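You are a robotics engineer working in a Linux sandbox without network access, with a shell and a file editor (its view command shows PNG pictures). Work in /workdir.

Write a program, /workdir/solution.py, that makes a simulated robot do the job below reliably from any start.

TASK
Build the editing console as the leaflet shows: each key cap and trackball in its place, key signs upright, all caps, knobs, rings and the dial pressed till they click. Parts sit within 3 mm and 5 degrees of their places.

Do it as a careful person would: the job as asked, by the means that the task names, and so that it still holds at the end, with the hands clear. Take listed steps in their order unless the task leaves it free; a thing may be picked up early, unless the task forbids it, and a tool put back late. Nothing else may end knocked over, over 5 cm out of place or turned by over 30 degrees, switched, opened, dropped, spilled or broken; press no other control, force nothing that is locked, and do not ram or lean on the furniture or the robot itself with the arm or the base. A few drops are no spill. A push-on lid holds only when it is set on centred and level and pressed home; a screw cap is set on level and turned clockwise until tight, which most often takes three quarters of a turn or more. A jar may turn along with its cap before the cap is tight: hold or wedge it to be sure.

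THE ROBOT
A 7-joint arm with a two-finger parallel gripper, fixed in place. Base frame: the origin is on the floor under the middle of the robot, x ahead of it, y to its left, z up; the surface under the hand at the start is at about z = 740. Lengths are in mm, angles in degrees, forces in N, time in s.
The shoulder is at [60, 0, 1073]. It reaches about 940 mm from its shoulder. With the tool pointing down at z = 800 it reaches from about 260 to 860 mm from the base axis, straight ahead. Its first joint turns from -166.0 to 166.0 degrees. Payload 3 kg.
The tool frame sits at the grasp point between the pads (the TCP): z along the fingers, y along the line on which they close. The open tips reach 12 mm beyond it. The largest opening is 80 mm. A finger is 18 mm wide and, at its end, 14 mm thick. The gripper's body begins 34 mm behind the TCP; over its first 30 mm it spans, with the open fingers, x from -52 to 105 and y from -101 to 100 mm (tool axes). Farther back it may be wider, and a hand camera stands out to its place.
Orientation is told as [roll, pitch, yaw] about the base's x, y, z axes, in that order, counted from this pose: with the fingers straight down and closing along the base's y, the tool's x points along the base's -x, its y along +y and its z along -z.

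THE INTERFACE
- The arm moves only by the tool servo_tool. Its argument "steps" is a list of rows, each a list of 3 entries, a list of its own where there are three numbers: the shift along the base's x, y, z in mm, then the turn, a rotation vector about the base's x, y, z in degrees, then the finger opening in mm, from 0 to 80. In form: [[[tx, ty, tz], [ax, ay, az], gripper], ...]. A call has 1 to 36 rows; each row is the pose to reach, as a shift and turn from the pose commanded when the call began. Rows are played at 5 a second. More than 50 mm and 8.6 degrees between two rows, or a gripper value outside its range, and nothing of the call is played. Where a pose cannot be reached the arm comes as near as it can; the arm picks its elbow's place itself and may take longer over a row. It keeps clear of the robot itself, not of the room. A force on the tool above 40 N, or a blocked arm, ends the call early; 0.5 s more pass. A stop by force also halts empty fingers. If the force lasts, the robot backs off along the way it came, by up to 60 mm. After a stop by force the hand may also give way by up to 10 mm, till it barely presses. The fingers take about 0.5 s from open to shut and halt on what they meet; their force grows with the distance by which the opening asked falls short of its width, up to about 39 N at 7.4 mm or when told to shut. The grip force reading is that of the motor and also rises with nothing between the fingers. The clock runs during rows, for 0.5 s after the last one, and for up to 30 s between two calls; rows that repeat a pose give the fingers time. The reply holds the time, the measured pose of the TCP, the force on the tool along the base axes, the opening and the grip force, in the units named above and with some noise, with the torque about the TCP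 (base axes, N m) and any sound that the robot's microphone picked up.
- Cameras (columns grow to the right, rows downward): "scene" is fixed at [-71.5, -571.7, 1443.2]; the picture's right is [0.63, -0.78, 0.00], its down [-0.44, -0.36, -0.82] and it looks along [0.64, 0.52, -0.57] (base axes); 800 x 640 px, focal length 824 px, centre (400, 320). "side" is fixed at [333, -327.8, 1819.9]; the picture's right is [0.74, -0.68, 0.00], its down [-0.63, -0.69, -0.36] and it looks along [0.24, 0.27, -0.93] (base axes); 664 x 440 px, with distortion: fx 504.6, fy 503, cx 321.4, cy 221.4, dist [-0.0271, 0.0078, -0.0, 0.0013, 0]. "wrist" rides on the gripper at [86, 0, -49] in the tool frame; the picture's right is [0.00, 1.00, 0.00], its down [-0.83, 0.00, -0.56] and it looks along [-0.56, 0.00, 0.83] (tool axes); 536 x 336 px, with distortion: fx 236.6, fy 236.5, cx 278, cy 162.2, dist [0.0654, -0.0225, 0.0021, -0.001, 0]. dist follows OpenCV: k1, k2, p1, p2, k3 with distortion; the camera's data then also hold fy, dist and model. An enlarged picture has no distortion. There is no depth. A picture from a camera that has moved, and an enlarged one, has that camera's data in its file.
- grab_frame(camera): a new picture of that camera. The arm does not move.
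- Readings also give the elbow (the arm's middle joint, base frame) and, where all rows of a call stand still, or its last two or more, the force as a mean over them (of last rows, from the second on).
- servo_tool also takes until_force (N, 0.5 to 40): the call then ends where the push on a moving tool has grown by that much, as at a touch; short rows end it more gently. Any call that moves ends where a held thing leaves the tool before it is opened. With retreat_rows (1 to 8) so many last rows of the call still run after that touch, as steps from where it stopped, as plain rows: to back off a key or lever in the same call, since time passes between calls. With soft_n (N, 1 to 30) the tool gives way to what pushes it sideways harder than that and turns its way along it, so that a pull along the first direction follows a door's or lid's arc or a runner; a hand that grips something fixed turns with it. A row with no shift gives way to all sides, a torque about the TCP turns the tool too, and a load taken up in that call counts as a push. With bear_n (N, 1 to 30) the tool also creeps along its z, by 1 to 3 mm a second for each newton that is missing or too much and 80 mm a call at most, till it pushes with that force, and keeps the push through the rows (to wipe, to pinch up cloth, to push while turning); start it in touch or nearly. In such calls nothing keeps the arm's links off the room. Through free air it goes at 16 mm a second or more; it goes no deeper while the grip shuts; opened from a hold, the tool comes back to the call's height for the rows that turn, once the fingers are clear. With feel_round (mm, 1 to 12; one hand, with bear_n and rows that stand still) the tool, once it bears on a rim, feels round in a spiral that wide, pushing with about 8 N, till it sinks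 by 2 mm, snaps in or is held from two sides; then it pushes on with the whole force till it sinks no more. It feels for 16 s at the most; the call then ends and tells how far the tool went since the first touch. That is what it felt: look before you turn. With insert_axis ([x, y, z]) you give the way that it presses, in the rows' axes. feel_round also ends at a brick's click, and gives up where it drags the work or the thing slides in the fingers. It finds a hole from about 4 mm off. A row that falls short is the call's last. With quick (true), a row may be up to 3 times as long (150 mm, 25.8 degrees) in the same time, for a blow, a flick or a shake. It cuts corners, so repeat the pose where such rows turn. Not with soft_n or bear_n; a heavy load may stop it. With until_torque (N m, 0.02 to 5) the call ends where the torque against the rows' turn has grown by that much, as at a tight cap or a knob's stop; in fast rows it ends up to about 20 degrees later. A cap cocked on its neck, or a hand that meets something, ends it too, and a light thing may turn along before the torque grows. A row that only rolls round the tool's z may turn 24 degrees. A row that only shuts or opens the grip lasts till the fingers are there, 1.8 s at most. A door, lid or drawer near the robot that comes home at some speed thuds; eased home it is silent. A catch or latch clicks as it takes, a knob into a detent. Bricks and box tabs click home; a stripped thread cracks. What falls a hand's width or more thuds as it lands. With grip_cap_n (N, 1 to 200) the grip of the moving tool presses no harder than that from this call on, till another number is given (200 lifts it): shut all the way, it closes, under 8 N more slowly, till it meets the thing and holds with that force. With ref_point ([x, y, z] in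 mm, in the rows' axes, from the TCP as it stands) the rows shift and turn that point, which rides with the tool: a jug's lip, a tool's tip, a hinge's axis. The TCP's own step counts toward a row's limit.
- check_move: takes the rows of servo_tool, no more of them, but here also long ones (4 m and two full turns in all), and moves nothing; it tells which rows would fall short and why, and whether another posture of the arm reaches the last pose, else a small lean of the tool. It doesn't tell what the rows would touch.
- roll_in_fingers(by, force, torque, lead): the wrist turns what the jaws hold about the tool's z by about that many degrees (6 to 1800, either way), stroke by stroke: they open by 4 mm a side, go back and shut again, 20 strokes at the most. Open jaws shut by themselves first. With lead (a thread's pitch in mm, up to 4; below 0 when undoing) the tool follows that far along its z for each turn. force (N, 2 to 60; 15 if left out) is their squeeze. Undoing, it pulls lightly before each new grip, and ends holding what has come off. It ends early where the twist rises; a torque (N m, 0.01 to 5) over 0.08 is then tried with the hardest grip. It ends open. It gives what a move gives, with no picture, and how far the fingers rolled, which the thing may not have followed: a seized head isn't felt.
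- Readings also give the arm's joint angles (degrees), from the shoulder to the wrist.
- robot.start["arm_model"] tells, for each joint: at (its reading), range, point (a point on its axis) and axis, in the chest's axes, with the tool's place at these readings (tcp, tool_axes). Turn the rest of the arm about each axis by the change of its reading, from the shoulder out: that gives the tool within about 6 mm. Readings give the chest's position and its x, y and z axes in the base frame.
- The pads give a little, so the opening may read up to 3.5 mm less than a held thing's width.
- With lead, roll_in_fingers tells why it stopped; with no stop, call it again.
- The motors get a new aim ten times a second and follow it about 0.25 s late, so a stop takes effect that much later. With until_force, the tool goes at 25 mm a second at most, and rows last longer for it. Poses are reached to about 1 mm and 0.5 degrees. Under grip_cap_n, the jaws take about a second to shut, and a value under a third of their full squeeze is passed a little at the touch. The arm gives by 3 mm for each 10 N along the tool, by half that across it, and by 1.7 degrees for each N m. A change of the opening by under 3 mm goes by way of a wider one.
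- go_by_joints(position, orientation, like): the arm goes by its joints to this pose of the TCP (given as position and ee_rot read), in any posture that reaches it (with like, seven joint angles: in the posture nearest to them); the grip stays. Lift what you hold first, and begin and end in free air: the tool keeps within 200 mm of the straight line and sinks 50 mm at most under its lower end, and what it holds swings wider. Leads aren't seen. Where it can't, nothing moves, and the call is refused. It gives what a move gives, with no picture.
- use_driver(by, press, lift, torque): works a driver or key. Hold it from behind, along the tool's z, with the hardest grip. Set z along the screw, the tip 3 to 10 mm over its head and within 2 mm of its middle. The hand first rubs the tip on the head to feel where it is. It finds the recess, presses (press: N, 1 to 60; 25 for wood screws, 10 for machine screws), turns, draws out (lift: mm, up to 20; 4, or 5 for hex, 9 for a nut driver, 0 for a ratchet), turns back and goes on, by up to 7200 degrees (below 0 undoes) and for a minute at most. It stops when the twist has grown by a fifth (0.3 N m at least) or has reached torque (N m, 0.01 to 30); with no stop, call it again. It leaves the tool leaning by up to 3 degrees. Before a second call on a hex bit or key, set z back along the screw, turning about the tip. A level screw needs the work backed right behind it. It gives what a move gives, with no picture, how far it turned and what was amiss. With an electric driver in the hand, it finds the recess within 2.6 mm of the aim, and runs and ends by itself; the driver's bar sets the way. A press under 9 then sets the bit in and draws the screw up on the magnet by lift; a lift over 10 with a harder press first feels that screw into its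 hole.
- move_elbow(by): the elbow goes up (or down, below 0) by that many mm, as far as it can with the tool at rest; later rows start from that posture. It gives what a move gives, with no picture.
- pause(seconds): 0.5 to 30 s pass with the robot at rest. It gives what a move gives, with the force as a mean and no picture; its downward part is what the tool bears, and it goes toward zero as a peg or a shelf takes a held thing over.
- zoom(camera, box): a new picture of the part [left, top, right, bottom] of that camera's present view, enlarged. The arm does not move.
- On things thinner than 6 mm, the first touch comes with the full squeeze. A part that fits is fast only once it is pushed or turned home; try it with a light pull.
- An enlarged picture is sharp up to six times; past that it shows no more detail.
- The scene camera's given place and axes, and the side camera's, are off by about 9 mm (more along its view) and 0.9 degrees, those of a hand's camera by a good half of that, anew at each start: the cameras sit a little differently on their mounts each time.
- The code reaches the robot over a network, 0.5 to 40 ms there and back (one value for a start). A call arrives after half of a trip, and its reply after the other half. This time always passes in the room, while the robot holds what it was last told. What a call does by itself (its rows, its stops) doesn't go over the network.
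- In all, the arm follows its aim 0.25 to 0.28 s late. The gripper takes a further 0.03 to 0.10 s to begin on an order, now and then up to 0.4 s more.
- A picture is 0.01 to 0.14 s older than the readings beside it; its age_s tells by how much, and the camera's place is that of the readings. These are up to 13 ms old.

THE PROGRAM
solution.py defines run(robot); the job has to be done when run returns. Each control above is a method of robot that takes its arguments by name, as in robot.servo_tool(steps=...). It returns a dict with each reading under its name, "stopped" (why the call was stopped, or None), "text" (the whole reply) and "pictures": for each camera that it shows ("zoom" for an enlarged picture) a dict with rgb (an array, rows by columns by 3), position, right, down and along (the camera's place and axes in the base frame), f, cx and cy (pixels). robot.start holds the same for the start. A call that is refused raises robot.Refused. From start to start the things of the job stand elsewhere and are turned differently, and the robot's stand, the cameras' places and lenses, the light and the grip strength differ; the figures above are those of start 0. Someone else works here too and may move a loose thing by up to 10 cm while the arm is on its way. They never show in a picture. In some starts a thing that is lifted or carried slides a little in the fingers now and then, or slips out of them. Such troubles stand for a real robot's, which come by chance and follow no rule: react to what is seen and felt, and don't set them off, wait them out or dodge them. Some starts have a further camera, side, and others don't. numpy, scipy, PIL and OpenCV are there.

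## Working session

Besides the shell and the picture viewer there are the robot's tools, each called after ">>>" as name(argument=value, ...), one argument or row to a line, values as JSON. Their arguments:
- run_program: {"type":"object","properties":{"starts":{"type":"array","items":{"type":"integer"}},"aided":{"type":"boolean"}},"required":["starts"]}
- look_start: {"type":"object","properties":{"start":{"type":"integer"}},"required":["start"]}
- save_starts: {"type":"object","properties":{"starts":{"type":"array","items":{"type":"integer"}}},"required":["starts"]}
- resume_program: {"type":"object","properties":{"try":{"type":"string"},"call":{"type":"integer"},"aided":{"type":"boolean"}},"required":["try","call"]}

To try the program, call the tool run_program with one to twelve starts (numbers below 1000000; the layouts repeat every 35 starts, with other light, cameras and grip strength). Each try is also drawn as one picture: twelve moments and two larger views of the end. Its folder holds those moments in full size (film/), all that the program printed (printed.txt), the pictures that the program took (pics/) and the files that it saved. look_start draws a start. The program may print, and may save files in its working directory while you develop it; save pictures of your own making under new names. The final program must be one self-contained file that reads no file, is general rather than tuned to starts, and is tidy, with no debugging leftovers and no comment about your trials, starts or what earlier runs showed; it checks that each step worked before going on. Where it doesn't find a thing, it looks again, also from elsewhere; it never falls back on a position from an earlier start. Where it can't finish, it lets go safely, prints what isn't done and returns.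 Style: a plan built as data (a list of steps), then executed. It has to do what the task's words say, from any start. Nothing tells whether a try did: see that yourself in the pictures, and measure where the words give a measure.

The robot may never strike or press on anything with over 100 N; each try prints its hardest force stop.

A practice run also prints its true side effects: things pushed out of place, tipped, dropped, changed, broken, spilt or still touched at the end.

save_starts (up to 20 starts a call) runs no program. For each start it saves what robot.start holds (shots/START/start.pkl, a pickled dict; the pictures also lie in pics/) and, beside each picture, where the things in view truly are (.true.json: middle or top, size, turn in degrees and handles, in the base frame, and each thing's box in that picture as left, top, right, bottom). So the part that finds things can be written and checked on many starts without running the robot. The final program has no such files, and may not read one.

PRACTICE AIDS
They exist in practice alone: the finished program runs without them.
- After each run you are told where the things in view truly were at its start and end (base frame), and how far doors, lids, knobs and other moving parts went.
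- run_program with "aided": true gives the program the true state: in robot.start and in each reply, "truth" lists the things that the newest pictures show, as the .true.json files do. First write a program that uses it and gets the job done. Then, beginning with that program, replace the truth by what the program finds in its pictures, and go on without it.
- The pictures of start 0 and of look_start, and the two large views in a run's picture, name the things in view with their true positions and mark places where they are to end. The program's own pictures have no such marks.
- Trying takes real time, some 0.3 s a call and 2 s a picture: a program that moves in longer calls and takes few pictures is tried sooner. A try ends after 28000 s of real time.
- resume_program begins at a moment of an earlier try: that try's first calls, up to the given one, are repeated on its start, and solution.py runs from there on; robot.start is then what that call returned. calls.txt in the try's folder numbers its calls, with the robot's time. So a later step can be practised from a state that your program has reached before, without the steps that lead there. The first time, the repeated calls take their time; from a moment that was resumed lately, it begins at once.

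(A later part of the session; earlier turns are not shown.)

>>> run_program(
  starts=[26,15,31,11,23,6],
)

```text
start 26: the program ran to its end; ended at 844 s after 691 calls; force stops 1, the hardest at 40 N; side effects: none; picture: runs/021_start26/film.png
truly, at the start (base frame, mm): black trackball middle [750.0, -234.0, 766.0], turned 86.0 degrees; grey trackball middle [871.0, -185.0, 766.0], turned -177.0 degrees; white trackball middle [545.0, -121.0, 757.0], turned -156.0 degrees; green key cap middle [674.0, 299.0, 755.0], turned -137.0 degrees; red key cap middle [867.0, 14.0, 755.0], turned -108.0 degrees; yellow key cap middle [661.0, 163.0, 755.0], turned -155.0 degrees; blue key cap middle [581.0, -63.0, 746.0], turned -158.0 degrees; purple key cap middle [887.0, 76.0, 755.0], turned 157.0 degrees; brown key cap middle [560.0, 155.0, 746.0], turned 11.0 degrees; orange key cap middle [583.0, 237.0, 750.0], turned -111.0 degrees; white key cap middle [526.0, 11.0, 746.0], turned -81.0 degrees; teal key cap middle [661.0, 212.0, 755.0], turned 154.0 degrees; pink key cap middle [540.0, 84.0, 746.0], turned -95.0 degrees; silver ball ring middle [597.0, -373.0, 753.0], turned -64.0 degrees; silver ball ring middle [748.0, -428.0, 747.0], turned -96.0 degrees; silver ball ring middle [852.0, -376.0, 756.0], turned -97.0 degrees
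truly, at the end (base frame, mm): black trackball middle [666.0, 87.0, 784.0], turned 64.0 degrees; grey trackball middle [667.0, 13.0, 784.0], turned -177.0 degrees; white trackball middle [667.0, -61.0, 784.0], turned -155.0 degrees; green key cap middle [785.0, 105.0, 788.0], turned -90.0 degrees; red key cap middle [785.0, 69.0, 788.0], turned -89.0 degrees; yellow key cap middle [786.0, 33.0, 788.0], turned -90.0 degrees; blue key cap middle [786.0, -3.0, 788.0], turned -90.0 degrees; purple key cap middle [786.0, -39.0, 788.0], turned -90.0 degrees; brown key cap middle [743.0, 105.0, 788.0], turned -90.0 degrees; orange key cap middle [743.0, 69.0, 788.0], turned -90.0 degrees; white key cap middle [744.0, 33.0, 788.0], turned -90.0 degrees; teal key cap middle [744.0, -3.0, 788.0], turned -90.0 degrees; pink key cap middle [744.0, -39.0, 788.0], turned -90.0 degrees; silver ball ring middle [666.0, 87.0, 785.0], turned -75.0 degrees; silver ball ring middle [667.0, 13.0, 785.0], turned -95.0 degrees; silver ball ring middle [667.0, -61.0, 785.0], turned 177.0 degrees
The console is built.
[91] AGAIN red cap; [122] AGAIN yellow cap; [222] AGAIN orange cap; [232] TROUBLE the orange cap has moved; [356] TROUBLE the knob has moved; [366] TROUBLE the knob has moved; [376] TROUBLE the knob has moved; [394] AGAIN knob; [407] TROUBLE the arm was stopped in row 16: the held thing left the t; [430] AGAIN knob; [526] TROUBLE the arm was stopped in row 8: the held thing left the to; [606] AGAIN ball ring; [671] AGAIN dial FELT=4 SLID=0 PRESSED HOME=0 pop=0 thud=0
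real 1082 cpu 76

start 15: the program ran to its end; ended at 360 s after 309 calls; force stops 0; side effects: none; picture: runs/021_start15/film.png
truly, at the start (base frame, mm): black trackball middle [695.0, -504.0, 757.0], turned -41.0 degrees; grey trackball middle [454.0, -318.0, 757.0], turned -112.0 degrees; white trackball middle [466.0, -101.0, 757.0], turned -96.0 degrees; green key cap middle [599.0, 58.0, 755.0], turned -99.0 degrees; red key cap middle [451.0, 188.0, 746.0], turned -13.0 degrees; yellow key cap middle [488.0, 92.0, 750.0], turned 153.0 degrees; blue key cap middle [689.0, 84.0, 755.0], turned -165.0 degrees; purple key cap middle [915.0, 224.0, 746.0], turned -121.0 degrees; brown key cap middle [439.0, 86.0, 746.0], turned 102.0 degrees; orange key cap middle [589.0, 209.0, 755.0], turned 53.0 degrees; white key cap middle [785.0, -58.0, 755.0], turned -150.0 degrees; teal key cap middle [755.0, 5.0, 755.0], turned 66.0 degrees; pink key cap middle [456.0, 31.0, 746.0], turned 119.0 degrees; silver ball ring middle [376.0, -320.0, 747.0], turned 1.0 degrees; silver ball ring middle [579.0, -493.0, 754.0], turned -87.0 degrees; silver ball ring middle [741.0, -395.0, 756.0], turned -76.0 degrees
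truly, at the end (base frame, mm): black trackball middle [695.0, -504.0, 757.0], turned -41.0 degrees; grey trackball middle [454.0, -318.0, 757.0], turned -112.0 degrees; white trackball middle [466.0, -101.0, 757.0], turned -96.0 degrees; green key cap middle [686.0, 5.0, 788.0], turned -90.0 degrees; red key cap middle [686.0, -31.0, 788.0], turned -90.0 degrees; yellow key cap middle [686.0, -67.0, 788.0], turned -90.0 degrees; blue key cap middle [686.0, -103.0, 788.0], turned -90.0 degrees; purple key cap middle [915.0, 224.0, 746.0], turned -121.0 degrees; brown key cap middle [439.0, 86.0, 746.0], turned 102.0 degrees; orange key cap middle [589.0, 209.0, 755.0], turned 53.0 degrees; white key cap middle [785.0, -58.0, 755.0], turned -150.0 degrees; teal key cap middle [755.0, 5.0, 755.0], turned 66.0 degrees; pink key cap middle [456.0, 31.0, 746.0], turned 119.0 degrees; silver ball ring middle [376.0, -320.0, 747.0], turned 1.0 degrees; silver ball ring middle [579.0, -493.0, 754.0], turned -87.0 degrees; silver ball ring middle [741.0, -395.0, 756.0], turned -76.0 degrees
Stopped: the hand cannot get at the purple cap. Not fitted: purple cap, brown cap, orange cap, white cap, teal cap, pink cap, knob, knob, black ball, grey ball, white ball, ball ring, ball ring, ball ring, shuttle ring, dial.
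[112] AGAIN yellow cap; [242] TROUBLE the hand cannot get at the purple cap; [248] TROUBLE the hand cannot get at the purple cap; [254] TROUBLE the hand cannot get at the purple cap; [260] TROUBLE the hand cannot get at the purple cap; [266] TROUBLE the hand cannot get at the purple cap; [272] TROUBLE the hand cannot get at the purple cap; [278] TROUBLE the hand cannot get at the purple cap; [284] TROUBLE the hand cannot get at the purple cap; [290] TROUBLE the hand cannot get at the purple cap; FELT=1 SLID=0 PRESSED HOME=0 pop=0 thud=0
real 689 cpu 66

start 31: the program ran to its end; ended at 745 s after 602 calls; force stops 0; side effects: none; picture: runs/021_start31/film.png
truly, at the start (base frame, mm): black trackball middle [851.0, 118.0, 757.0], turned -38.0 degrees; grey trackball middle [767.0, 25.0, 757.0], turned 133.0 degrees; white trackball middle [427.0, 258.0, 757.0], turned 134.0 degrees; green key cap middle [380.0, 489.0, 755.0], turned 27.0 degrees; red key cap middle [339.0, 440.0, 754.0], turned 88.0 degrees; yellow key cap middle [419.0, 717.0, 755.0], turned 68.0 degrees; blue key cap middle [576.0, 602.0, 755.0], turned 9.0 degrees; purple key cap middle [375.0, 623.0, 755.0], turned 169.0 degrees; brown key cap middle [378.0, 569.0, 755.0], turned 139.0 degrees; orange key cap middle [694.0, 479.0, 755.0], turned 101.0 degrees; white key cap middle [607.0, 504.0, 755.0], turned 43.0 degrees; teal key cap middle [421.0, 511.0, 755.0], turned 115.0 degrees; pink key cap middle [451.0, 622.0, 755.0], turned 0.0 degrees; silver ball ring middle [737.0, 143.0, 756.0], turned -121.0 degrees; silver ball ring middle [917.0, 180.0, 747.0], turned 135.0 degrees; silver ball ring middle [863.0, 255.0, 756.0], turned -45.0 degrees
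truly, at the end (base frame, mm): black trackball middle [446.0, 428.0, 784.0], turned -38.0 degrees; grey trackball middle [498.0, 375.0, 784.0], turned 130.0 degrees; white trackball middle [551.0, 323.0, 784.0], turned 134.0 degrees; green key cap middle [517.0, 525.0, 788.0], turned -45.0 degrees; red key cap middle [543.0, 499.0, 788.0], turned -45.0 degrees; yellow key cap middle [568.0, 474.0, 788.0], turned -45.0 degrees; blue key cap middle [594.0, 448.0, 788.0], turned -46.0 degrees; purple key cap middle [619.0, 423.0, 788.0], turned -44.0 degrees; brown key cap middle [487.0, 495.0, 788.0], turned -45.0 degrees; orange key cap middle [513.0, 469.0, 788.0], turned -45.0 degrees; white key cap middle [538.0, 444.0, 788.0], turned -45.0 degrees; teal key cap middle [564.0, 419.0, 788.0], turned -46.0 degrees; pink key cap middle [589.0, 393.0, 788.0], turned -45.0 degrees; silver ball ring middle [446.0, 428.0, 785.0], turned -118.0 degrees; silver ball ring middle [550.0, 323.0, 785.0], turned -95.0 degrees; silver ball ring middle [498.0, 375.0, 785.0], turned -46.0 degrees
Stopped: the dial was not found. Not fitted: dial.
[93] AGAIN red cap; [151] AGAIN blue cap; [223] AGAIN orange cap; [344] AGAIN knob; [482] AGAIN ball ring FELT=3 SLID=3 PRESSED HOME=0 pop=0 thud=0
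real 1010 cpu 72

start 11: the program ran to its end; ended at 685 s after 552 calls; force stops 0; side effects: none; picture: runs/021_start11/film.png
truly, at the start (base frame, mm): black trackball middle [742.0, 426.0, 757.0], turned 42.0 degrees; grey trackball middle [472.0, 716.0, 766.0], turned -119.0 degrees; white trackball middle [166.0, 478.0, 757.0], turned 39.0 degrees; green key cap middle [228.0, 493.0, 746.0], turned -119.0 degrees; red key cap middle [67.0, 797.0, 755.0], turned 6.0 degrees; yellow key cap middle [123.0, 654.0, 753.0], turned -20.0 degrees; blue key cap middle [143.0, 588.0, 746.0], turned -65.0 degrees; purple key cap middle [134.0, 845.0, 755.0], turned -134.0 degrees; brown key cap middle [376.0, 798.0, 755.0], turned 22.0 degrees; orange key cap middle [115.0, 745.0, 755.0], turned 78.0 degrees; white key cap middle [395.0, 762.0, 755.0], turned 29.0 degrees; teal key cap middle [406.0, 713.0, 755.0], turned 146.0 degrees; pink key cap middle [24.0, 740.0, 750.0], turned -72.0 degrees; silver ball ring middle [556.0, 295.0, 756.0], turned -100.0 degrees; silver ball ring middle [636.0, 361.0, 753.0], turned 95.0 degrees; silver ball ring middle [556.0, 444.0, 756.0], turned 132.0 degrees
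truly, at the end (base frame, mm): black trackball middle [233.0, 640.0, 784.0], turned 43.0 degrees; grey trackball middle [287.0, 588.0, 784.0], turned -117.0 degrees; white trackball middle [166.0, 478.0, 757.0], turned 39.0 degrees; green key cap middle [305.0, 737.0, 788.0], turned -45.0 degrees; red key cap middle [331.0, 711.0, 788.0], turned -45.0 degrees; yellow key cap middle [356.0, 686.0, 788.0], turned -47.0 degrees; blue key cap middle [382.0, 660.0, 788.0], turned -45.0 degrees; purple key cap middle [407.0, 635.0, 788.0], turned -45.0 degrees; brown key cap middle [275.0, 707.0, 788.0], turned -46.0 degrees; orange key cap middle [301.0, 682.0, 788.0], turned -45.0 degrees; white key cap middle [326.0, 656.0, 788.0], turned -45.0 degrees; teal key cap middle [352.0, 631.0, 788.0], turned -44.0 degrees; pink key cap middle [377.0, 605.0, 788.0], turned -45.0 degrees; silver ball ring middle [556.0, 296.0, 755.0], turned -100.0 degrees; silver ball ring middle [636.0, 361.0, 753.0], turned 94.0 degrees; silver ball ring middle [556.0, 445.0, 756.0], turned 132.0 degrees
Stopped: the white ball was not found. Not fitted: white ball, ball ring, ball ring, ball ring, shuttle ring, dial.
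[91] AGAIN red cap; [136] AGAIN yellow cap; [151] AGAIN yellow cap; [193] AGAIN purple cap; [232] AGAIN brown cap; [294] AGAIN white cap; [332] AGAIN teal cap; [370] AGAIN pink cap FELT=3 SLID=2 PRESSED HOME=1 pop=0 thud=0
real 978 cpu 68

start 23: the program ran to its end; ended at 602 s after 490 calls; force stops 0; side effects: none; picture: runs/021_start23/film.png
truly, at the start (base frame, mm): black trackball middle [432.0, -311.0, 757.0], turned -150.0 degrees; grey trackball middle [737.0, -381.0, 766.0], turned -24.0 degrees; white trackball middle [428.0, -433.0, 757.0], turned -115.0 degrees; green key cap middle [562.0, 235.0, 750.0], turned -147.0 degrees; red key cap middle [453.0, -193.0, 746.0], turned -23.0 degrees; yellow key cap middle [663.0, 149.0, 755.0], turned 10.0 degrees; blue key cap middle [468.0, -5.0, 746.0], turned 47.0 degrees; purple key cap middle [509.0, 229.0, 751.0], turned 93.0 degrees; brown key cap middle [573.0, 68.0, 755.0], turned 3.0 degrees; orange key cap middle [469.0, 38.0, 746.0], turned 75.0 degrees; white key cap middle [585.0, 120.0, 755.0], turned -75.0 degrees; teal key cap middle [743.0, -154.0, 755.0], turned -31.0 degrees; pink key cap middle [672.0, 205.0, 755.0], turned -179.0 degrees; silver ball ring middle [561.0, -467.0, 756.0], turned -176.0 degrees; silver ball ring middle [645.0, -430.0, 756.0], turned -90.0 degrees; silver ball ring middle [750.0, -464.0, 756.0], turned 29.0 degrees
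truly, at the end (base frame, mm): black trackball middle [567.0, -13.0, 784.0], turned -149.0 degrees; grey trackball middle [566.0, -87.0, 784.0], turned -28.0 degrees; white trackball middle [566.0, -161.0, 784.0], turned -114.0 degrees; green key cap middle [686.0, 5.0, 788.0], turned -90.0 degrees; red key cap middle [686.0, -31.0, 788.0], turned -90.0 degrees; yellow key cap middle [685.0, -67.0, 788.0], turned -90.0 degrees; blue key cap middle [685.0, -103.0, 788.0], turned -90.0 degrees; purple key cap middle [685.0, -139.0, 788.0], turned -90.0 degrees; brown key cap middle [644.0, 5.0, 788.0], turned -90.0 degrees; orange key cap middle [644.0, -31.0, 788.0], turned -90.0 degrees; white key cap middle [643.0, -67.0, 788.0], turned -90.0 degrees; teal key cap middle [643.0, -103.0, 788.0], turned -90.0 degrees; pink key cap middle [643.0, -139.0, 788.0], turned -90.0 degrees; silver ball ring middle [567.0, -13.0, 785.0], turned -176.0 degrees; silver ball ring middle [566.0, -161.0, 785.0], turned -92.0 degrees; silver ball ring middle [566.0, -87.0, 785.0], turned 29.0 degrees
The console is built.
[72] AGAIN green cap; [329] AGAIN black ball FELT=2 SLID=2 PRESSED HOME=0 pop=0 thud=0
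real 882 cpu 48

start 6: the program ran to its end; ended at 671 s after 536 calls; force stops 0; side effects: none; picture: runs/021_start6/film.png
truly, at the start (base frame, mm): black trackball middle [704.0, -336.0, 766.0], turned -88.0 degrees; grey trackball middle [664.0, -274.0, 766.0], turned 180.0 degrees; white trackball middle [562.0, -19.0, 757.0], turned 82.0 degrees; green key cap middle [695.0, 245.0, 755.0], turned -68.0 degrees; red key cap middle [884.0, 103.0, 755.0], turned 139.0 degrees; yellow key cap middle [828.0, 281.0, 755.0], turned 77.0 degrees; blue key cap middle [658.0, 166.0, 755.0], turned 21.0 degrees; purple key cap middle [595.0, 312.0, 751.0], turned 101.0 degrees; brown key cap middle [634.0, 336.0, 750.0], turned 159.0 degrees; orange key cap middle [875.0, -2.0, 755.0], turned 57.0 degrees; white key cap middle [618.0, 254.0, 755.0], turned 92.0 degrees; teal key cap middle [792.0, 240.0, 755.0], turned 37.0 degrees; pink key cap middle [502.0, 317.0, 746.0], turned -62.0 degrees; silver ball ring middle [652.0, -412.0, 747.0], turned 13.0 degrees; silver ball ring middle [470.0, -213.0, 747.0], turned 59.0 degrees; silver ball ring middle [788.0, -361.0, 756.0], turned 102.0 degrees
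truly, at the end (base frame, mm): black trackball middle [667.0, 87.0, 784.0], turned -85.0 degrees; grey trackball middle [667.0, 13.0, 784.0], turned 179.0 degrees; white trackball middle [667.0, -61.0, 784.0], turned 83.0 degrees; green key cap middle [786.0, 105.0, 788.0], turned -90.0 degrees; red key cap middle [786.0, 69.0, 788.0], turned -90.0 degrees; yellow key cap middle [786.0, 33.0, 788.0], turned -90.0 degrees; blue key cap middle [786.0, -3.0, 788.0], turned -90.0 degrees; purple key cap middle [786.0, -39.0, 788.0], turned -90.0 degrees; brown key cap middle [744.0, 105.0, 788.0], turned -89.0 degrees; orange key cap middle [744.0, 69.0, 788.0], turned -90.0 degrees; white key cap middle [744.0, 33.0, 788.0], turned -90.0 degrees; teal key cap middle [744.0, -3.0, 788.0], turned -91.0 degrees; pink key cap middle [744.0, -39.0, 788.0], turned -90.0 degrees; silver ball ring middle [667.0, 13.0, 785.0], turned 13.0 degrees; silver ball ring middle [667.0, -61.0, 785.0], turned 28.0 degrees; silver ball ring middle [667.0, 87.0, 785.0], turned 99.0 degrees
The console is built.
[96] AGAIN red cap; [174] AGAIN purple cap; [211] AGAIN brown cap; [247] AGAIN orange cap FELT=8 SLID=1 PRESSED HOME=0 pop=0 thud=0
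real 974 cpu 48
```

```bash
cd /workdir && ls && ls src runs | head -120 && wc -l src/*.py
```

```text
ana.py
ba.py
base.py
build.py
c2.py
devlog.py
dv.py
ed.py
faces.pkl
frames.pkl
idt.py
lg.sh
lib.py
m2.py
m3.py
meas.py
mont.py
p1.py
pics
runs
s1.py
shots
solution.py
spots.pkl
src
start0
t_common.py
t_e1.py
t_e2.py
t_e3.py
t_job.py
t_look.py
t_meas.py
t_survey.py
trk.py
v
runs:
003_start0
004_start0
005_start0
006_start19
006_start26
007_start0
007_start10
007_start11
007_start12
007_start15
007_start19
007_start23
007_start26
007_start3
007_start30
007_start31
007_start6
008_start0
009_start0
010_start0
011_start0
012_start0
013_start0
014_start15
015_start0
015_start11
015_start15
015_start23
015_start26
015_start31
016_start26
017_start0
018_start0
019_start0
020_start0
021_start11
021_start15
021_start23
021_start26
021_start31
021_start6

src:
a_base.py
b_arm.py
c_view.py
d_console.py
e_shapes.py
f_fit.py
g_bench.py
h_looks.py
i_search.py
j_hand.py
k_eyes.py
l_job.py
  143 src/a_base.py
  138 src/b_arm.py
  172 src/c_view.py
  179 src/d_console.py
  116 src/e_shapes.py
   97 src/f_fit.py
   79 src/g_bench.py
  115 src/h_looks.py
  151 src/i_search.py
  190 src/j_hand.py
  168 src/k_eyes.py
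  235 src/l_job.py
 1783 total
```

```bash
cd /workdir && cat src/a_base.py src/b_arm.py src/c_view.py
```

```text
"""Builds the editing console: key caps, knobs, trackballs, ball rings, shuttle ring and dial.

All planning is done in the bench frame: its origin lies on the table under the middle of the console,
x points from the console's front to its back, y to its left and z up. Lengths are in mm, angles in degrees.
A pose is a 4 x 4 matrix.
"""
import contextlib
import copy
import heapq
import itertools
from dataclasses import dataclass, field
from functools import cache, cached_property

import cv2
import numpy as np
from scipy.ndimage import gaussian_filter1d
from scipy.optimize import least_squares
from scipy.spatial.transform import Rotation

# ---------------------------------------------------------------- the kit

TABLE_HEIGHT = 740.0
BOARD_TOP = 9.0
PANEL_TOP = 37.1
BOARD = (-110.0, 180.0, -350.0, 350.0)
NEXT_BOARD = (-110.0, 180.0, 380.0, 1100.0)
CONSOLE = (-95.0, 95.0, -160.0, 160.0)
KEY_COLOURS = ("green", "red", "yellow", "blue", "purple", "brown", "orange", "white", "teal", "pink")
STEMS = np.array([(x, y) for x in (71.0, 29.0) for y in (135.0, 99.0, 63.0, 27.0, -9.0)])
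KNOB_SHAFTS = ((50.0, -60.0), (50.0, -120.0))
SOCKETS = ((-48.0, 117.0), (-48.0, 43.0), (-48.0, -31.0))
JOG_SHAFT = (-48.0, -114.0)
COLOUR_BARS = np.c_[STEMS - (14.75, 0.0), np.full(10, PANEL_TOP)]


# ---------------------------------------------------------------- the plan

@dataclass(frozen=True)
class Step:
    part: str
    place: tuple  # where the part's middle belongs
    push: float  # the force with which it is pressed home; 0 for a part that is only laid in

    @property
    def aim(self):
        """Where the fingers take the part; one that is laid in is let go just above its place."""
        return np.add(self.place, (0.0, 0.0, 0.0 if self.push else 4.5))


PLAN = [
    *(Step(f"{colour} cap", (*stem, 47.2), 15.0) for colour, stem in zip(KEY_COLOURS, STEMS)),
    *(Step("knob", (*shaft, 48.4), 20.0) for shaft in KNOB_SHAFTS),
    *(Step(f"{shade} ball", (*socket, 43.8), 0.0) for shade, socket in zip(("black", "grey", "white"), SOCKETS)),
    *(Step("ball ring", (*socket, 44.5), 15.0) for socket in SOCKETS),
    Step("shuttle ring", (*JOG_SHAFT, 44.1), 15.0),
    Step("dial", (*JOG_SHAFT, 53.8), 21.0),
]

# ---------------------------------------------------------------- geometry

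UP = np.array([0.0, 0.0, 1.0])
TOOL_DOWN = np.diag([-1.0, 1.0, -1.0])


def turn(vector):
    """The rotation matrix of a rotation vector."""
    return cv2.Rodrigues(np.radians(np.asarray(vector, float)))[0]


def turn_z(angle):
    return turn((0.0, 0.0, angle))


def turn_vector(rotation):
    return Rotation.from_matrix(rotation).as_rotvec(degrees=True)


def pose_of(position=(0.0, 0.0, 0.0), rotation=np.eye(3)):
    pose = np.eye(4)
    pose[:3, :3], pose[:3, 3] = rotation, position
    return pose


def inverse(pose):
    return pose_of(-pose[:3, :3].T @ pose[:3, 3], pose[:3, :3].T)


def apply(pose, points):
    return np.asarray(points, float) @ pose[:3, :3].T + pose[:3, 3]


def shifted(pose, shift):
    return pose_of(pose[:3, 3] + shift, pose[:3, :3])


def length(vectors):
    return np.sqrt(np.sum(np.square(vectors), axis=-1))


def unit(vectors):
    return np.asarray(vectors, float) / (length(vectors)[..., None] + 1e-12)


def heading(vector):
    return np.degrees(np.arctan2(vector[1], vector[0]))


def angle_between(one, other):
    return np.degrees(np.arccos(np.clip(unit(one) @ unit(other), -1.0, 1.0)))


def wrapped(angle, lowest=-180.0):
    return (angle - lowest) % 360.0 + lowest


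def lean_of(axis):
    """The level rotation vector that turns the vertical into this axis."""
    angle = np.degrees(np.arccos(np.clip(axis[2], -1.0, 1.0)))
    return angle * unit((-axis[1], axis[0] + 1e-9, 0.0))


def lean_and_yaw(rotation):
    """Splits a tool orientation into turn(lean) @ turn_z(yaw) @ TOOL_DOWN."""
    lean = lean_of(-rotation[:, 2])
    return lean, heading(-turn(-lean) @ rotation[:, 0])


def tool_rotation(yaw, lean=(0.0, 0.0, 0.0)):
    return turn(lean) @ turn_z(yaw) @ TOOL_DOWN


def grid(xs, ys, z):
    """Points of a level plane, indexed by x and y."""
    x, y = np.meshgrid(xs, ys, indexing="ij")
    return np.stack([x, y, np.broadcast_to(z, x.shape)], axis=-1)


def within(rectangle, points, margin=0.0):
    x0, x1, y0, y1 = rectangle[:4]
    x, y = points[..., 0], points[..., 1]
    return (x > x0 - margin) & (x < x1 + margin) & (y > y0 - margin) & (y < y1 + margin)


# ---------------------------------------------------------------- the arm

class Trouble(Exception):
    """Something did not go as planned; the step may be tried again."""


class Missing(Trouble):
    """A search of the whole bench did not turn up a part."""


class Arm:
    """Moves the tool between poses of the working frame."""

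    ROW_SHIFT, ROW_TURN, ROWS = 46.0, 8.2, 36
    WRIST_REACH = 712.0
    ROLL_RANGE = (-108.0, 198.0)

    def __init__(self, robot):
        self.robot = robot
        self.reply = robot.start
        self.frame = pose_of((0.0, 0.0, TABLE_HEIGHT))
        self.base_shoulder = np.add(robot.start["chest position"], robot.start["arm_model"]["point"][0])
        self.opening = 80.0
        self.clicked = False  # whether a part was heard to snap in, and not to pop off again since

    @property
    def base_pose(self):
        rotation = Rotation.from_euler("xyz", self.reply["ee_rot"], degrees=True).as_matrix()
        return pose_of(self.reply["position"], rotation @ TOOL_DOWN)

    @property
    def pose(self):
        return inverse(self.frame) @ self.base_pose

    @property
    def width(self):
        return self.reply["grip_width"]

    @property
    def shoulder(self):
        return apply(inverse(self.frame), self.base_shoulder)

    def yaw_of(self, pose):
        """The tool's yaw, counted so that the last joint passes no stop between any two such values."""
        return wrapped(lean_and_yaw(pose[:3, :3])[1], heading(pose[:3, 3] - self.shoulder) - 135.0)

    def spare_reach(self, pose):
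        """By how much the arm could stretch further at this pose; below 0 if it cannot take the pose."""
        span = apply(pose, (0.0, 0.0, -207.0)) - self.shoulder
        local = span @ pose[:3, :3]
        roll = wrapped(-heading((-local[0], local[1])), -135.0)
        nearest = 230.0 + 190.0 * max(0.0, unit(span[:2]) @ pose[:2, 2])
        if not self.ROLL_RANGE[0] < roll < self.ROLL_RANGE[1] or length(span[:2]) < nearest:
            return -100.0
        return self.WRIST_REACH - np.hypot(length(local[:2]) - 88.0, local[2])

    def between(self, start, end, stride=ROW_SHIFT):
        """Poses from one pose to another, a row apart."""
        leans = [lean_and_yaw(pose[:3, :3])[0] for pose in (start, end)]
        yaws = [self.yaw_of(pose) for pose in (start, end)]
        shift = end[:3, 3] - start[:3, 3]
        for count in itertools.count(max(1, int(np.ceil(length(shift) / stride)),
                                         int(abs(yaws[1] - yaws[0]) / self.ROW_TURN))):
            poses = [pose_of(start[:3, 3] + t * shift,
                             tool_rotation((1 - t) * yaws[0] + t * yaws[1], (1 - t) * leans[0] + t * leans[1]))
                     for t in np.linspace(0.0, 1.0, count + 1)]
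            turns = turn_vector(np.array([b[:3, :3] @ a[:3, :3].T for a, b in zip(poses, poses[1:])]))
            if length(turns).max() <= self.ROW_TURN:
                return poses[1:]

    def through(self, waypoints, stride=ROW_SHIFT):
        waypoints = [self.pose, *waypoints]
        return [pose for a, b in zip(waypoints, waypoints[1:]) for pose in self.between(a, b, stride)]

    def rows(self, poses, origin):
        """The poses as shifts and turns from the origin; the turns run on smoothly past half a turn."""
        axes = self.frame[:3, :3]
        rows, swing = [], np.zeros(3)
        for pose in poses:
            short = turn_vector(pose[:3, :3] @ origin[:3, :3].T)
            long = short - 360.0 * unit(short)
            swing = short if length(short - swing) <= length(long - swing) else long
            rows.append([(axes @ (pose[:3, 3] - origin[:3, 3])).tolist(), (axes @ swing).tolist(), float(self.opening)])
        return rows

    def reaches(self, poses):
        """Whether the joints can follow these poses."""
        every = -(-len(poses) // self.ROWS)
        rows = self.rows(poses, self.pose)[::-every][::-1]
        return "would fall short" not in self.robot.check_move(steps=rows)["text"]

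    def send(self, rows, **options):
        self.reply = self.robot.servo_tool(steps=rows, **options)
        heard = str(self.reply.get("heard", ""))
        if "pop" in heard or "snap" in heard:
            self.clicked = "pop" not in heard
        return self.reply["stopped"]

    def play(self, poses, **options):
        """Plays the poses as rows. Returns why the arm stopped early, or None."""
        origin = self.pose
        while poses:
            rows = self.rows(poses[:self.ROWS], origin)
            count = int(np.argmax([length(row[1]) > 170.0 for row in rows])) or len(rows)
            if stopped := self.send(rows[:count], **options):
                return stopped
            origin, poses = poses[count - 1], poses[count:]
        return None

    def move(self, *waypoints, stride=ROW_SHIFT):
        """Goes through free air."""
        poses = self.through(waypoints, stride)
        if stopped := self.play(poses + poses[-1:]):
            raise Trouble(f"the arm was {stopped}")

    def feel(self, *waypoints, force, stride=3.5):
        """Goes slowly and halts at a push of this force. Returns whether it halted."""
        return self.play(self.through(waypoints, stride), until_force=force) is not None

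    def settle(self, pose):
        """Goes a short way and makes up for the play in the joints."""
        for _ in range(3):
            self.move(pose, stride=12.0)
            if length(self.pose[:2, 3] - pose[:2, 3]) < 0.8:
                break

    def stay(self, count=1, **options):
        return self.send(self.rows([self.pose] * count, self.pose), **options)

    def bear(self, force, count, **options):
        """Pushes straight down with a force, for a count of rows."""
        return self.stay(count, bear_n=force, insert_axis=[0.0, 0.0, -1.0], **options)

    def grip(self, opening):
        self.opening = opening
        self.stay()


# ---------------------------------------------------------------- pictures

def camera_pose(picture):
    u, _, vt = np.linalg.svd(np.array([picture["right"], picture["down"], picture["along"]], float).T)
    return pose_of(picture["position"], u @ vt)


def sample(image, pixels):
    """The image's values at an array of pixel positions."""
    pixels = np.asarray(pixels, np.float32)
    flat = pixels.reshape(-1, pixels.shape[-2], 2)
    values = cv2.remap(image, flat, None, cv2.INTER_LINEAR, borderMode=cv2.BORDER_REPLICATE)
    return values.reshape(pixels.shape[:-1] + image.shape[2:])


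class View:
    """A picture with the pose of its camera."""

    DIRECTIONS = 12

    def __init__(self, picture, pose, screens=()):
        self.rgb = np.asarray(picture["rgb"], np.float32)
        self.pose, self.eye = pose, pose[:3, 3]
        self.focal = np.array([picture["f"], picture.get("fy", picture["f"])])
        self.centre = np.array([picture["cx"], picture["cy"]]) - 0.5
        self.dist = picture.get("dist")
        self.size = np.array(self.rgb.shape[1::-1])
        self.screens = screens

    def project(self, points):
        local = (np.asarray(points, float) - self.eye) @ self.pose[:3, :3]
        flat = local[..., :2] / np.maximum(local[..., 2:], 1e-3)
        if self.dist is not None:
            k1, k2, p1, p2 = self.dist[:4]
            x, y = np.moveaxis(np.clip(flat, -3.0, 3.0), -1, 0)
            r2 = np.minimum(x * x + y * y, 2.5)
            gain = 1 + k1 * r2 + k2 * r2 * r2
            flat = np.stack([x * gain + 2 * p1 * x * y + p2 * (r2 + 2 * x * x),
                             y * gain + 2 * p2 * x * y + p1 * (r2 + 2 * y * y)], axis=-1)
        return flat * self.focal + self.centre

    def inside(self, pixels, margin=1.0):
        return np.all((pixels >= margin) & (pixels <= self.size - 1 - margin), axis=-1)

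    def shows(self, points, margin=1.0):
        return self.inside(self.project(points), margin)

    def colours(self, points):
        return sample(self.rgb, self.project(points))

    def scale(self, point):
        """Pixels per mm at this point."""
        return self.focal[0] / max((point - self.eye) @ self.pose[:3, 2], 1.0)

    def hides(self, points):
        """Which of the points lie behind one of the screens, boxes given by their pose and half size."""
        hidden = np.zeros(points.shape[:-1], bool)
        for pose, half in self.screens:
            eye = apply(inverse(pose), self.eye)
            rays = (points - self.eye) @ pose[:3, :3] + 1e-9
            low, high = (-half - eye) / rays, (half - eye) / rays
            enter, leave = np.minimum(low, high).max(axis=-1), np.maximum(low, high).min(axis=-1)
            hidden |= (enter < leave) & (enter > 0.0) & (enter < 1.0)
        return hidden

    @cached_property
    def edge_tensor(self):
        """The products xx, xy and yy of the picture's gradients, summed over brightness and colour."""
        red, green, blue = cv2.split(cv2.GaussianBlur(self.rgb, (0, 0), 0.8))
        level = cv2.GaussianBlur(self.rgb.mean(axis=-1), (0, 0), 4.0) + 25.0
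        tensor = 0.0
        for channel in ((red + green + blue) / 3, 0.8 * (red - green), 0.8 * ((red + green) / 2 - blue)):
            x, y = (cv2.Scharr(channel, cv2.CV_32F, *order) / (32 * level) for order in ((1, 0), (0, 1)))
            tensor = tensor + np.dstack([x * x, x * y, y * y])
        return tensor

    @cached_property
    def edge_floor(self):
        """The squared gradient below which there is only grain or shading."""
        return 3.0 * np.percentile(self.edge_tensor[::3, ::3, ::2].sum(axis=-1), 35) + 0.006 ** 2

    def edges_across(self, tensor, nx, ny):
        """The strength of edges that have this normal, and how clear they are (0 to 1)."""
        xx, xy, yy = np.moveaxis(tensor, -1, 0)
        across = np.maximum(xx * nx * nx + 2 * xy * nx * ny + yy * ny * ny, 0.0)
        along = np.maximum(xx + yy - across, 0.0)
        return np.sqrt(across), across / (across + 5 * along + self.edge_floor)

    @cached_property
    def edge_layers(self):
        """For each direction of the normal, how clear an edge lies at or next to each pixel."""
        layers = []
        for nx, ny, _ in circle(np.arange(self.DIRECTIONS) * np.pi / self.DIRECTIONS).tolist():
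            strength, clarity = self.edges_across(self.edge_tensor, nx, ny)
            step = np.rint((ny, nx)).astype(int)
            crest = strength >= np.maximum(np.roll(strength, step, (0, 1)), np.roll(strength, -step, (0, 1)))
            layers.append(cv2.GaussianBlur(cv2.dilate(np.float32(clarity * crest), None), (0, 0), 0.6))
        return np.array(layers)

    def busyness(self, points):
        """How many of the points lie on edges, not counting those of one prevailing direction."""
        x, y = np.clip(np.rint(self.project(points).reshape(-1, 2)), 0, self.size - 1).astype(int).T
        return np.median((self.edge_layers[:, y, x] > 0.55).reshape(4, -1).sum(axis=1))

    def seen_from(self, frame):
        """The same view with its poses told in another frame."""
        view = copy.copy(self)
        view.pose = inverse(frame) @ self.pose
        view.eye = view.pose[:3, 3]
        view.screens = [(inverse(frame) @ pose, half) for pose, half in self.screens]
        return view

    def reduced(self, factor):
        size = np.rint(self.size * min(factor, 1.0)).astype(int)
        (f, fy), (cx, cy) = np.array([self.focal, self.centre + 0.5]) * size / self.size
        rgb = cv2.resize(self.rgb, size.tolist(), interpolation=cv2.INTER_AREA)
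        return View({"rgb": rgb, "f": f, "fy": fy, "cx": cx, "cy": cy, "dist": self.dist}, self.pose, self.screens)


class HandCamera:
    """Takes pictures with the wrist camera and corrects the camera poses that come with them."""

    def __init__(self, arm):
        self.arm = arm
        self.whole = arm.robot.start["pictures"].get("wrist") or self.picture()
        self.given_mount = inverse(arm.base_pose) @ camera_pose(self.whole)
        self.base_shift, self.base_turn = np.zeros(3), np.eye(3)
        self.correction = np.eye(4)

    @property
    def mount(self):
        """The camera's pose in the tool frame."""
        return self.given_mount @ self.correction

    def picture(self, points=None):
        """The whole picture, or an enlarged one that covers the points."""
        if points is None:
            return self.arm.robot.grab_frame(camera="wrist")["pictures"]["wrist"]
        view = View(self.whole, self.arm.pose @ self.mount)
        pixels = np.clip(view.project(np.reshape(points, (-1, 3))), 0, view.size)
        half = np.maximum(np.ptp(pixels, axis=0) / 2, view.size / 12)
        middle = np.clip((pixels.min(axis=0) + pixels.max(axis=0)) / 2, half, view.size - half)
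        box = [int(round(edge)) for edge in (*(middle - half), *(middle + half))]
        return self.arm.robot.zoom(camera="wrist", box=box)["pictures"]["zoom"]

    def given_pose(self, picture):
        """The picture's camera pose, brought into line with the arm's readings."""
        pose = camera_pose(picture)
        return inverse(self.arm.frame) @ pose_of(pose[:3, 3] + self.base_shift, self.base_turn @ pose[:3, :3])

    def view(self, points=None, screens=()):
        picture = self.picture(points)
        return View(picture, self.given_pose(picture) @ self.correction, screens)

    def tool_pose(self, eye, rotation):
        """The tool pose of this orientation that has the camera at the eye."""
        return pose_of(eye - rotation @ self.mount[:3, 3], rotation)

    def match_readings(self, pictures, base_poses):
        """Finds the steady offsets between the camera poses in the pictures and the tool poses read with them."""
        def misfit(x):
            mount = self.given_mount @ pose_of(x[:3], turn(x[3:6]))
            pairs = [(camera_pose(picture), tool @ mount) for picture, tool in zip(pictures, base_poses)]
            return np.ravel([(given[:3, 3] + x[6:9] - read[:3, 3],
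                              3.0 * turn_vector(turn(x[9:]) @ given[:3, :3] @ read[:3, :3].T))
                             for given, read in pairs])

        x = least_squares(misfit, np.zeros(12)).x
        self.given_mount = self.given_mount @ pose_of(x[:3], turn(x[3:6]))
        self.base_shift, self.base_turn = x[6:9], turn(x[9:])
```

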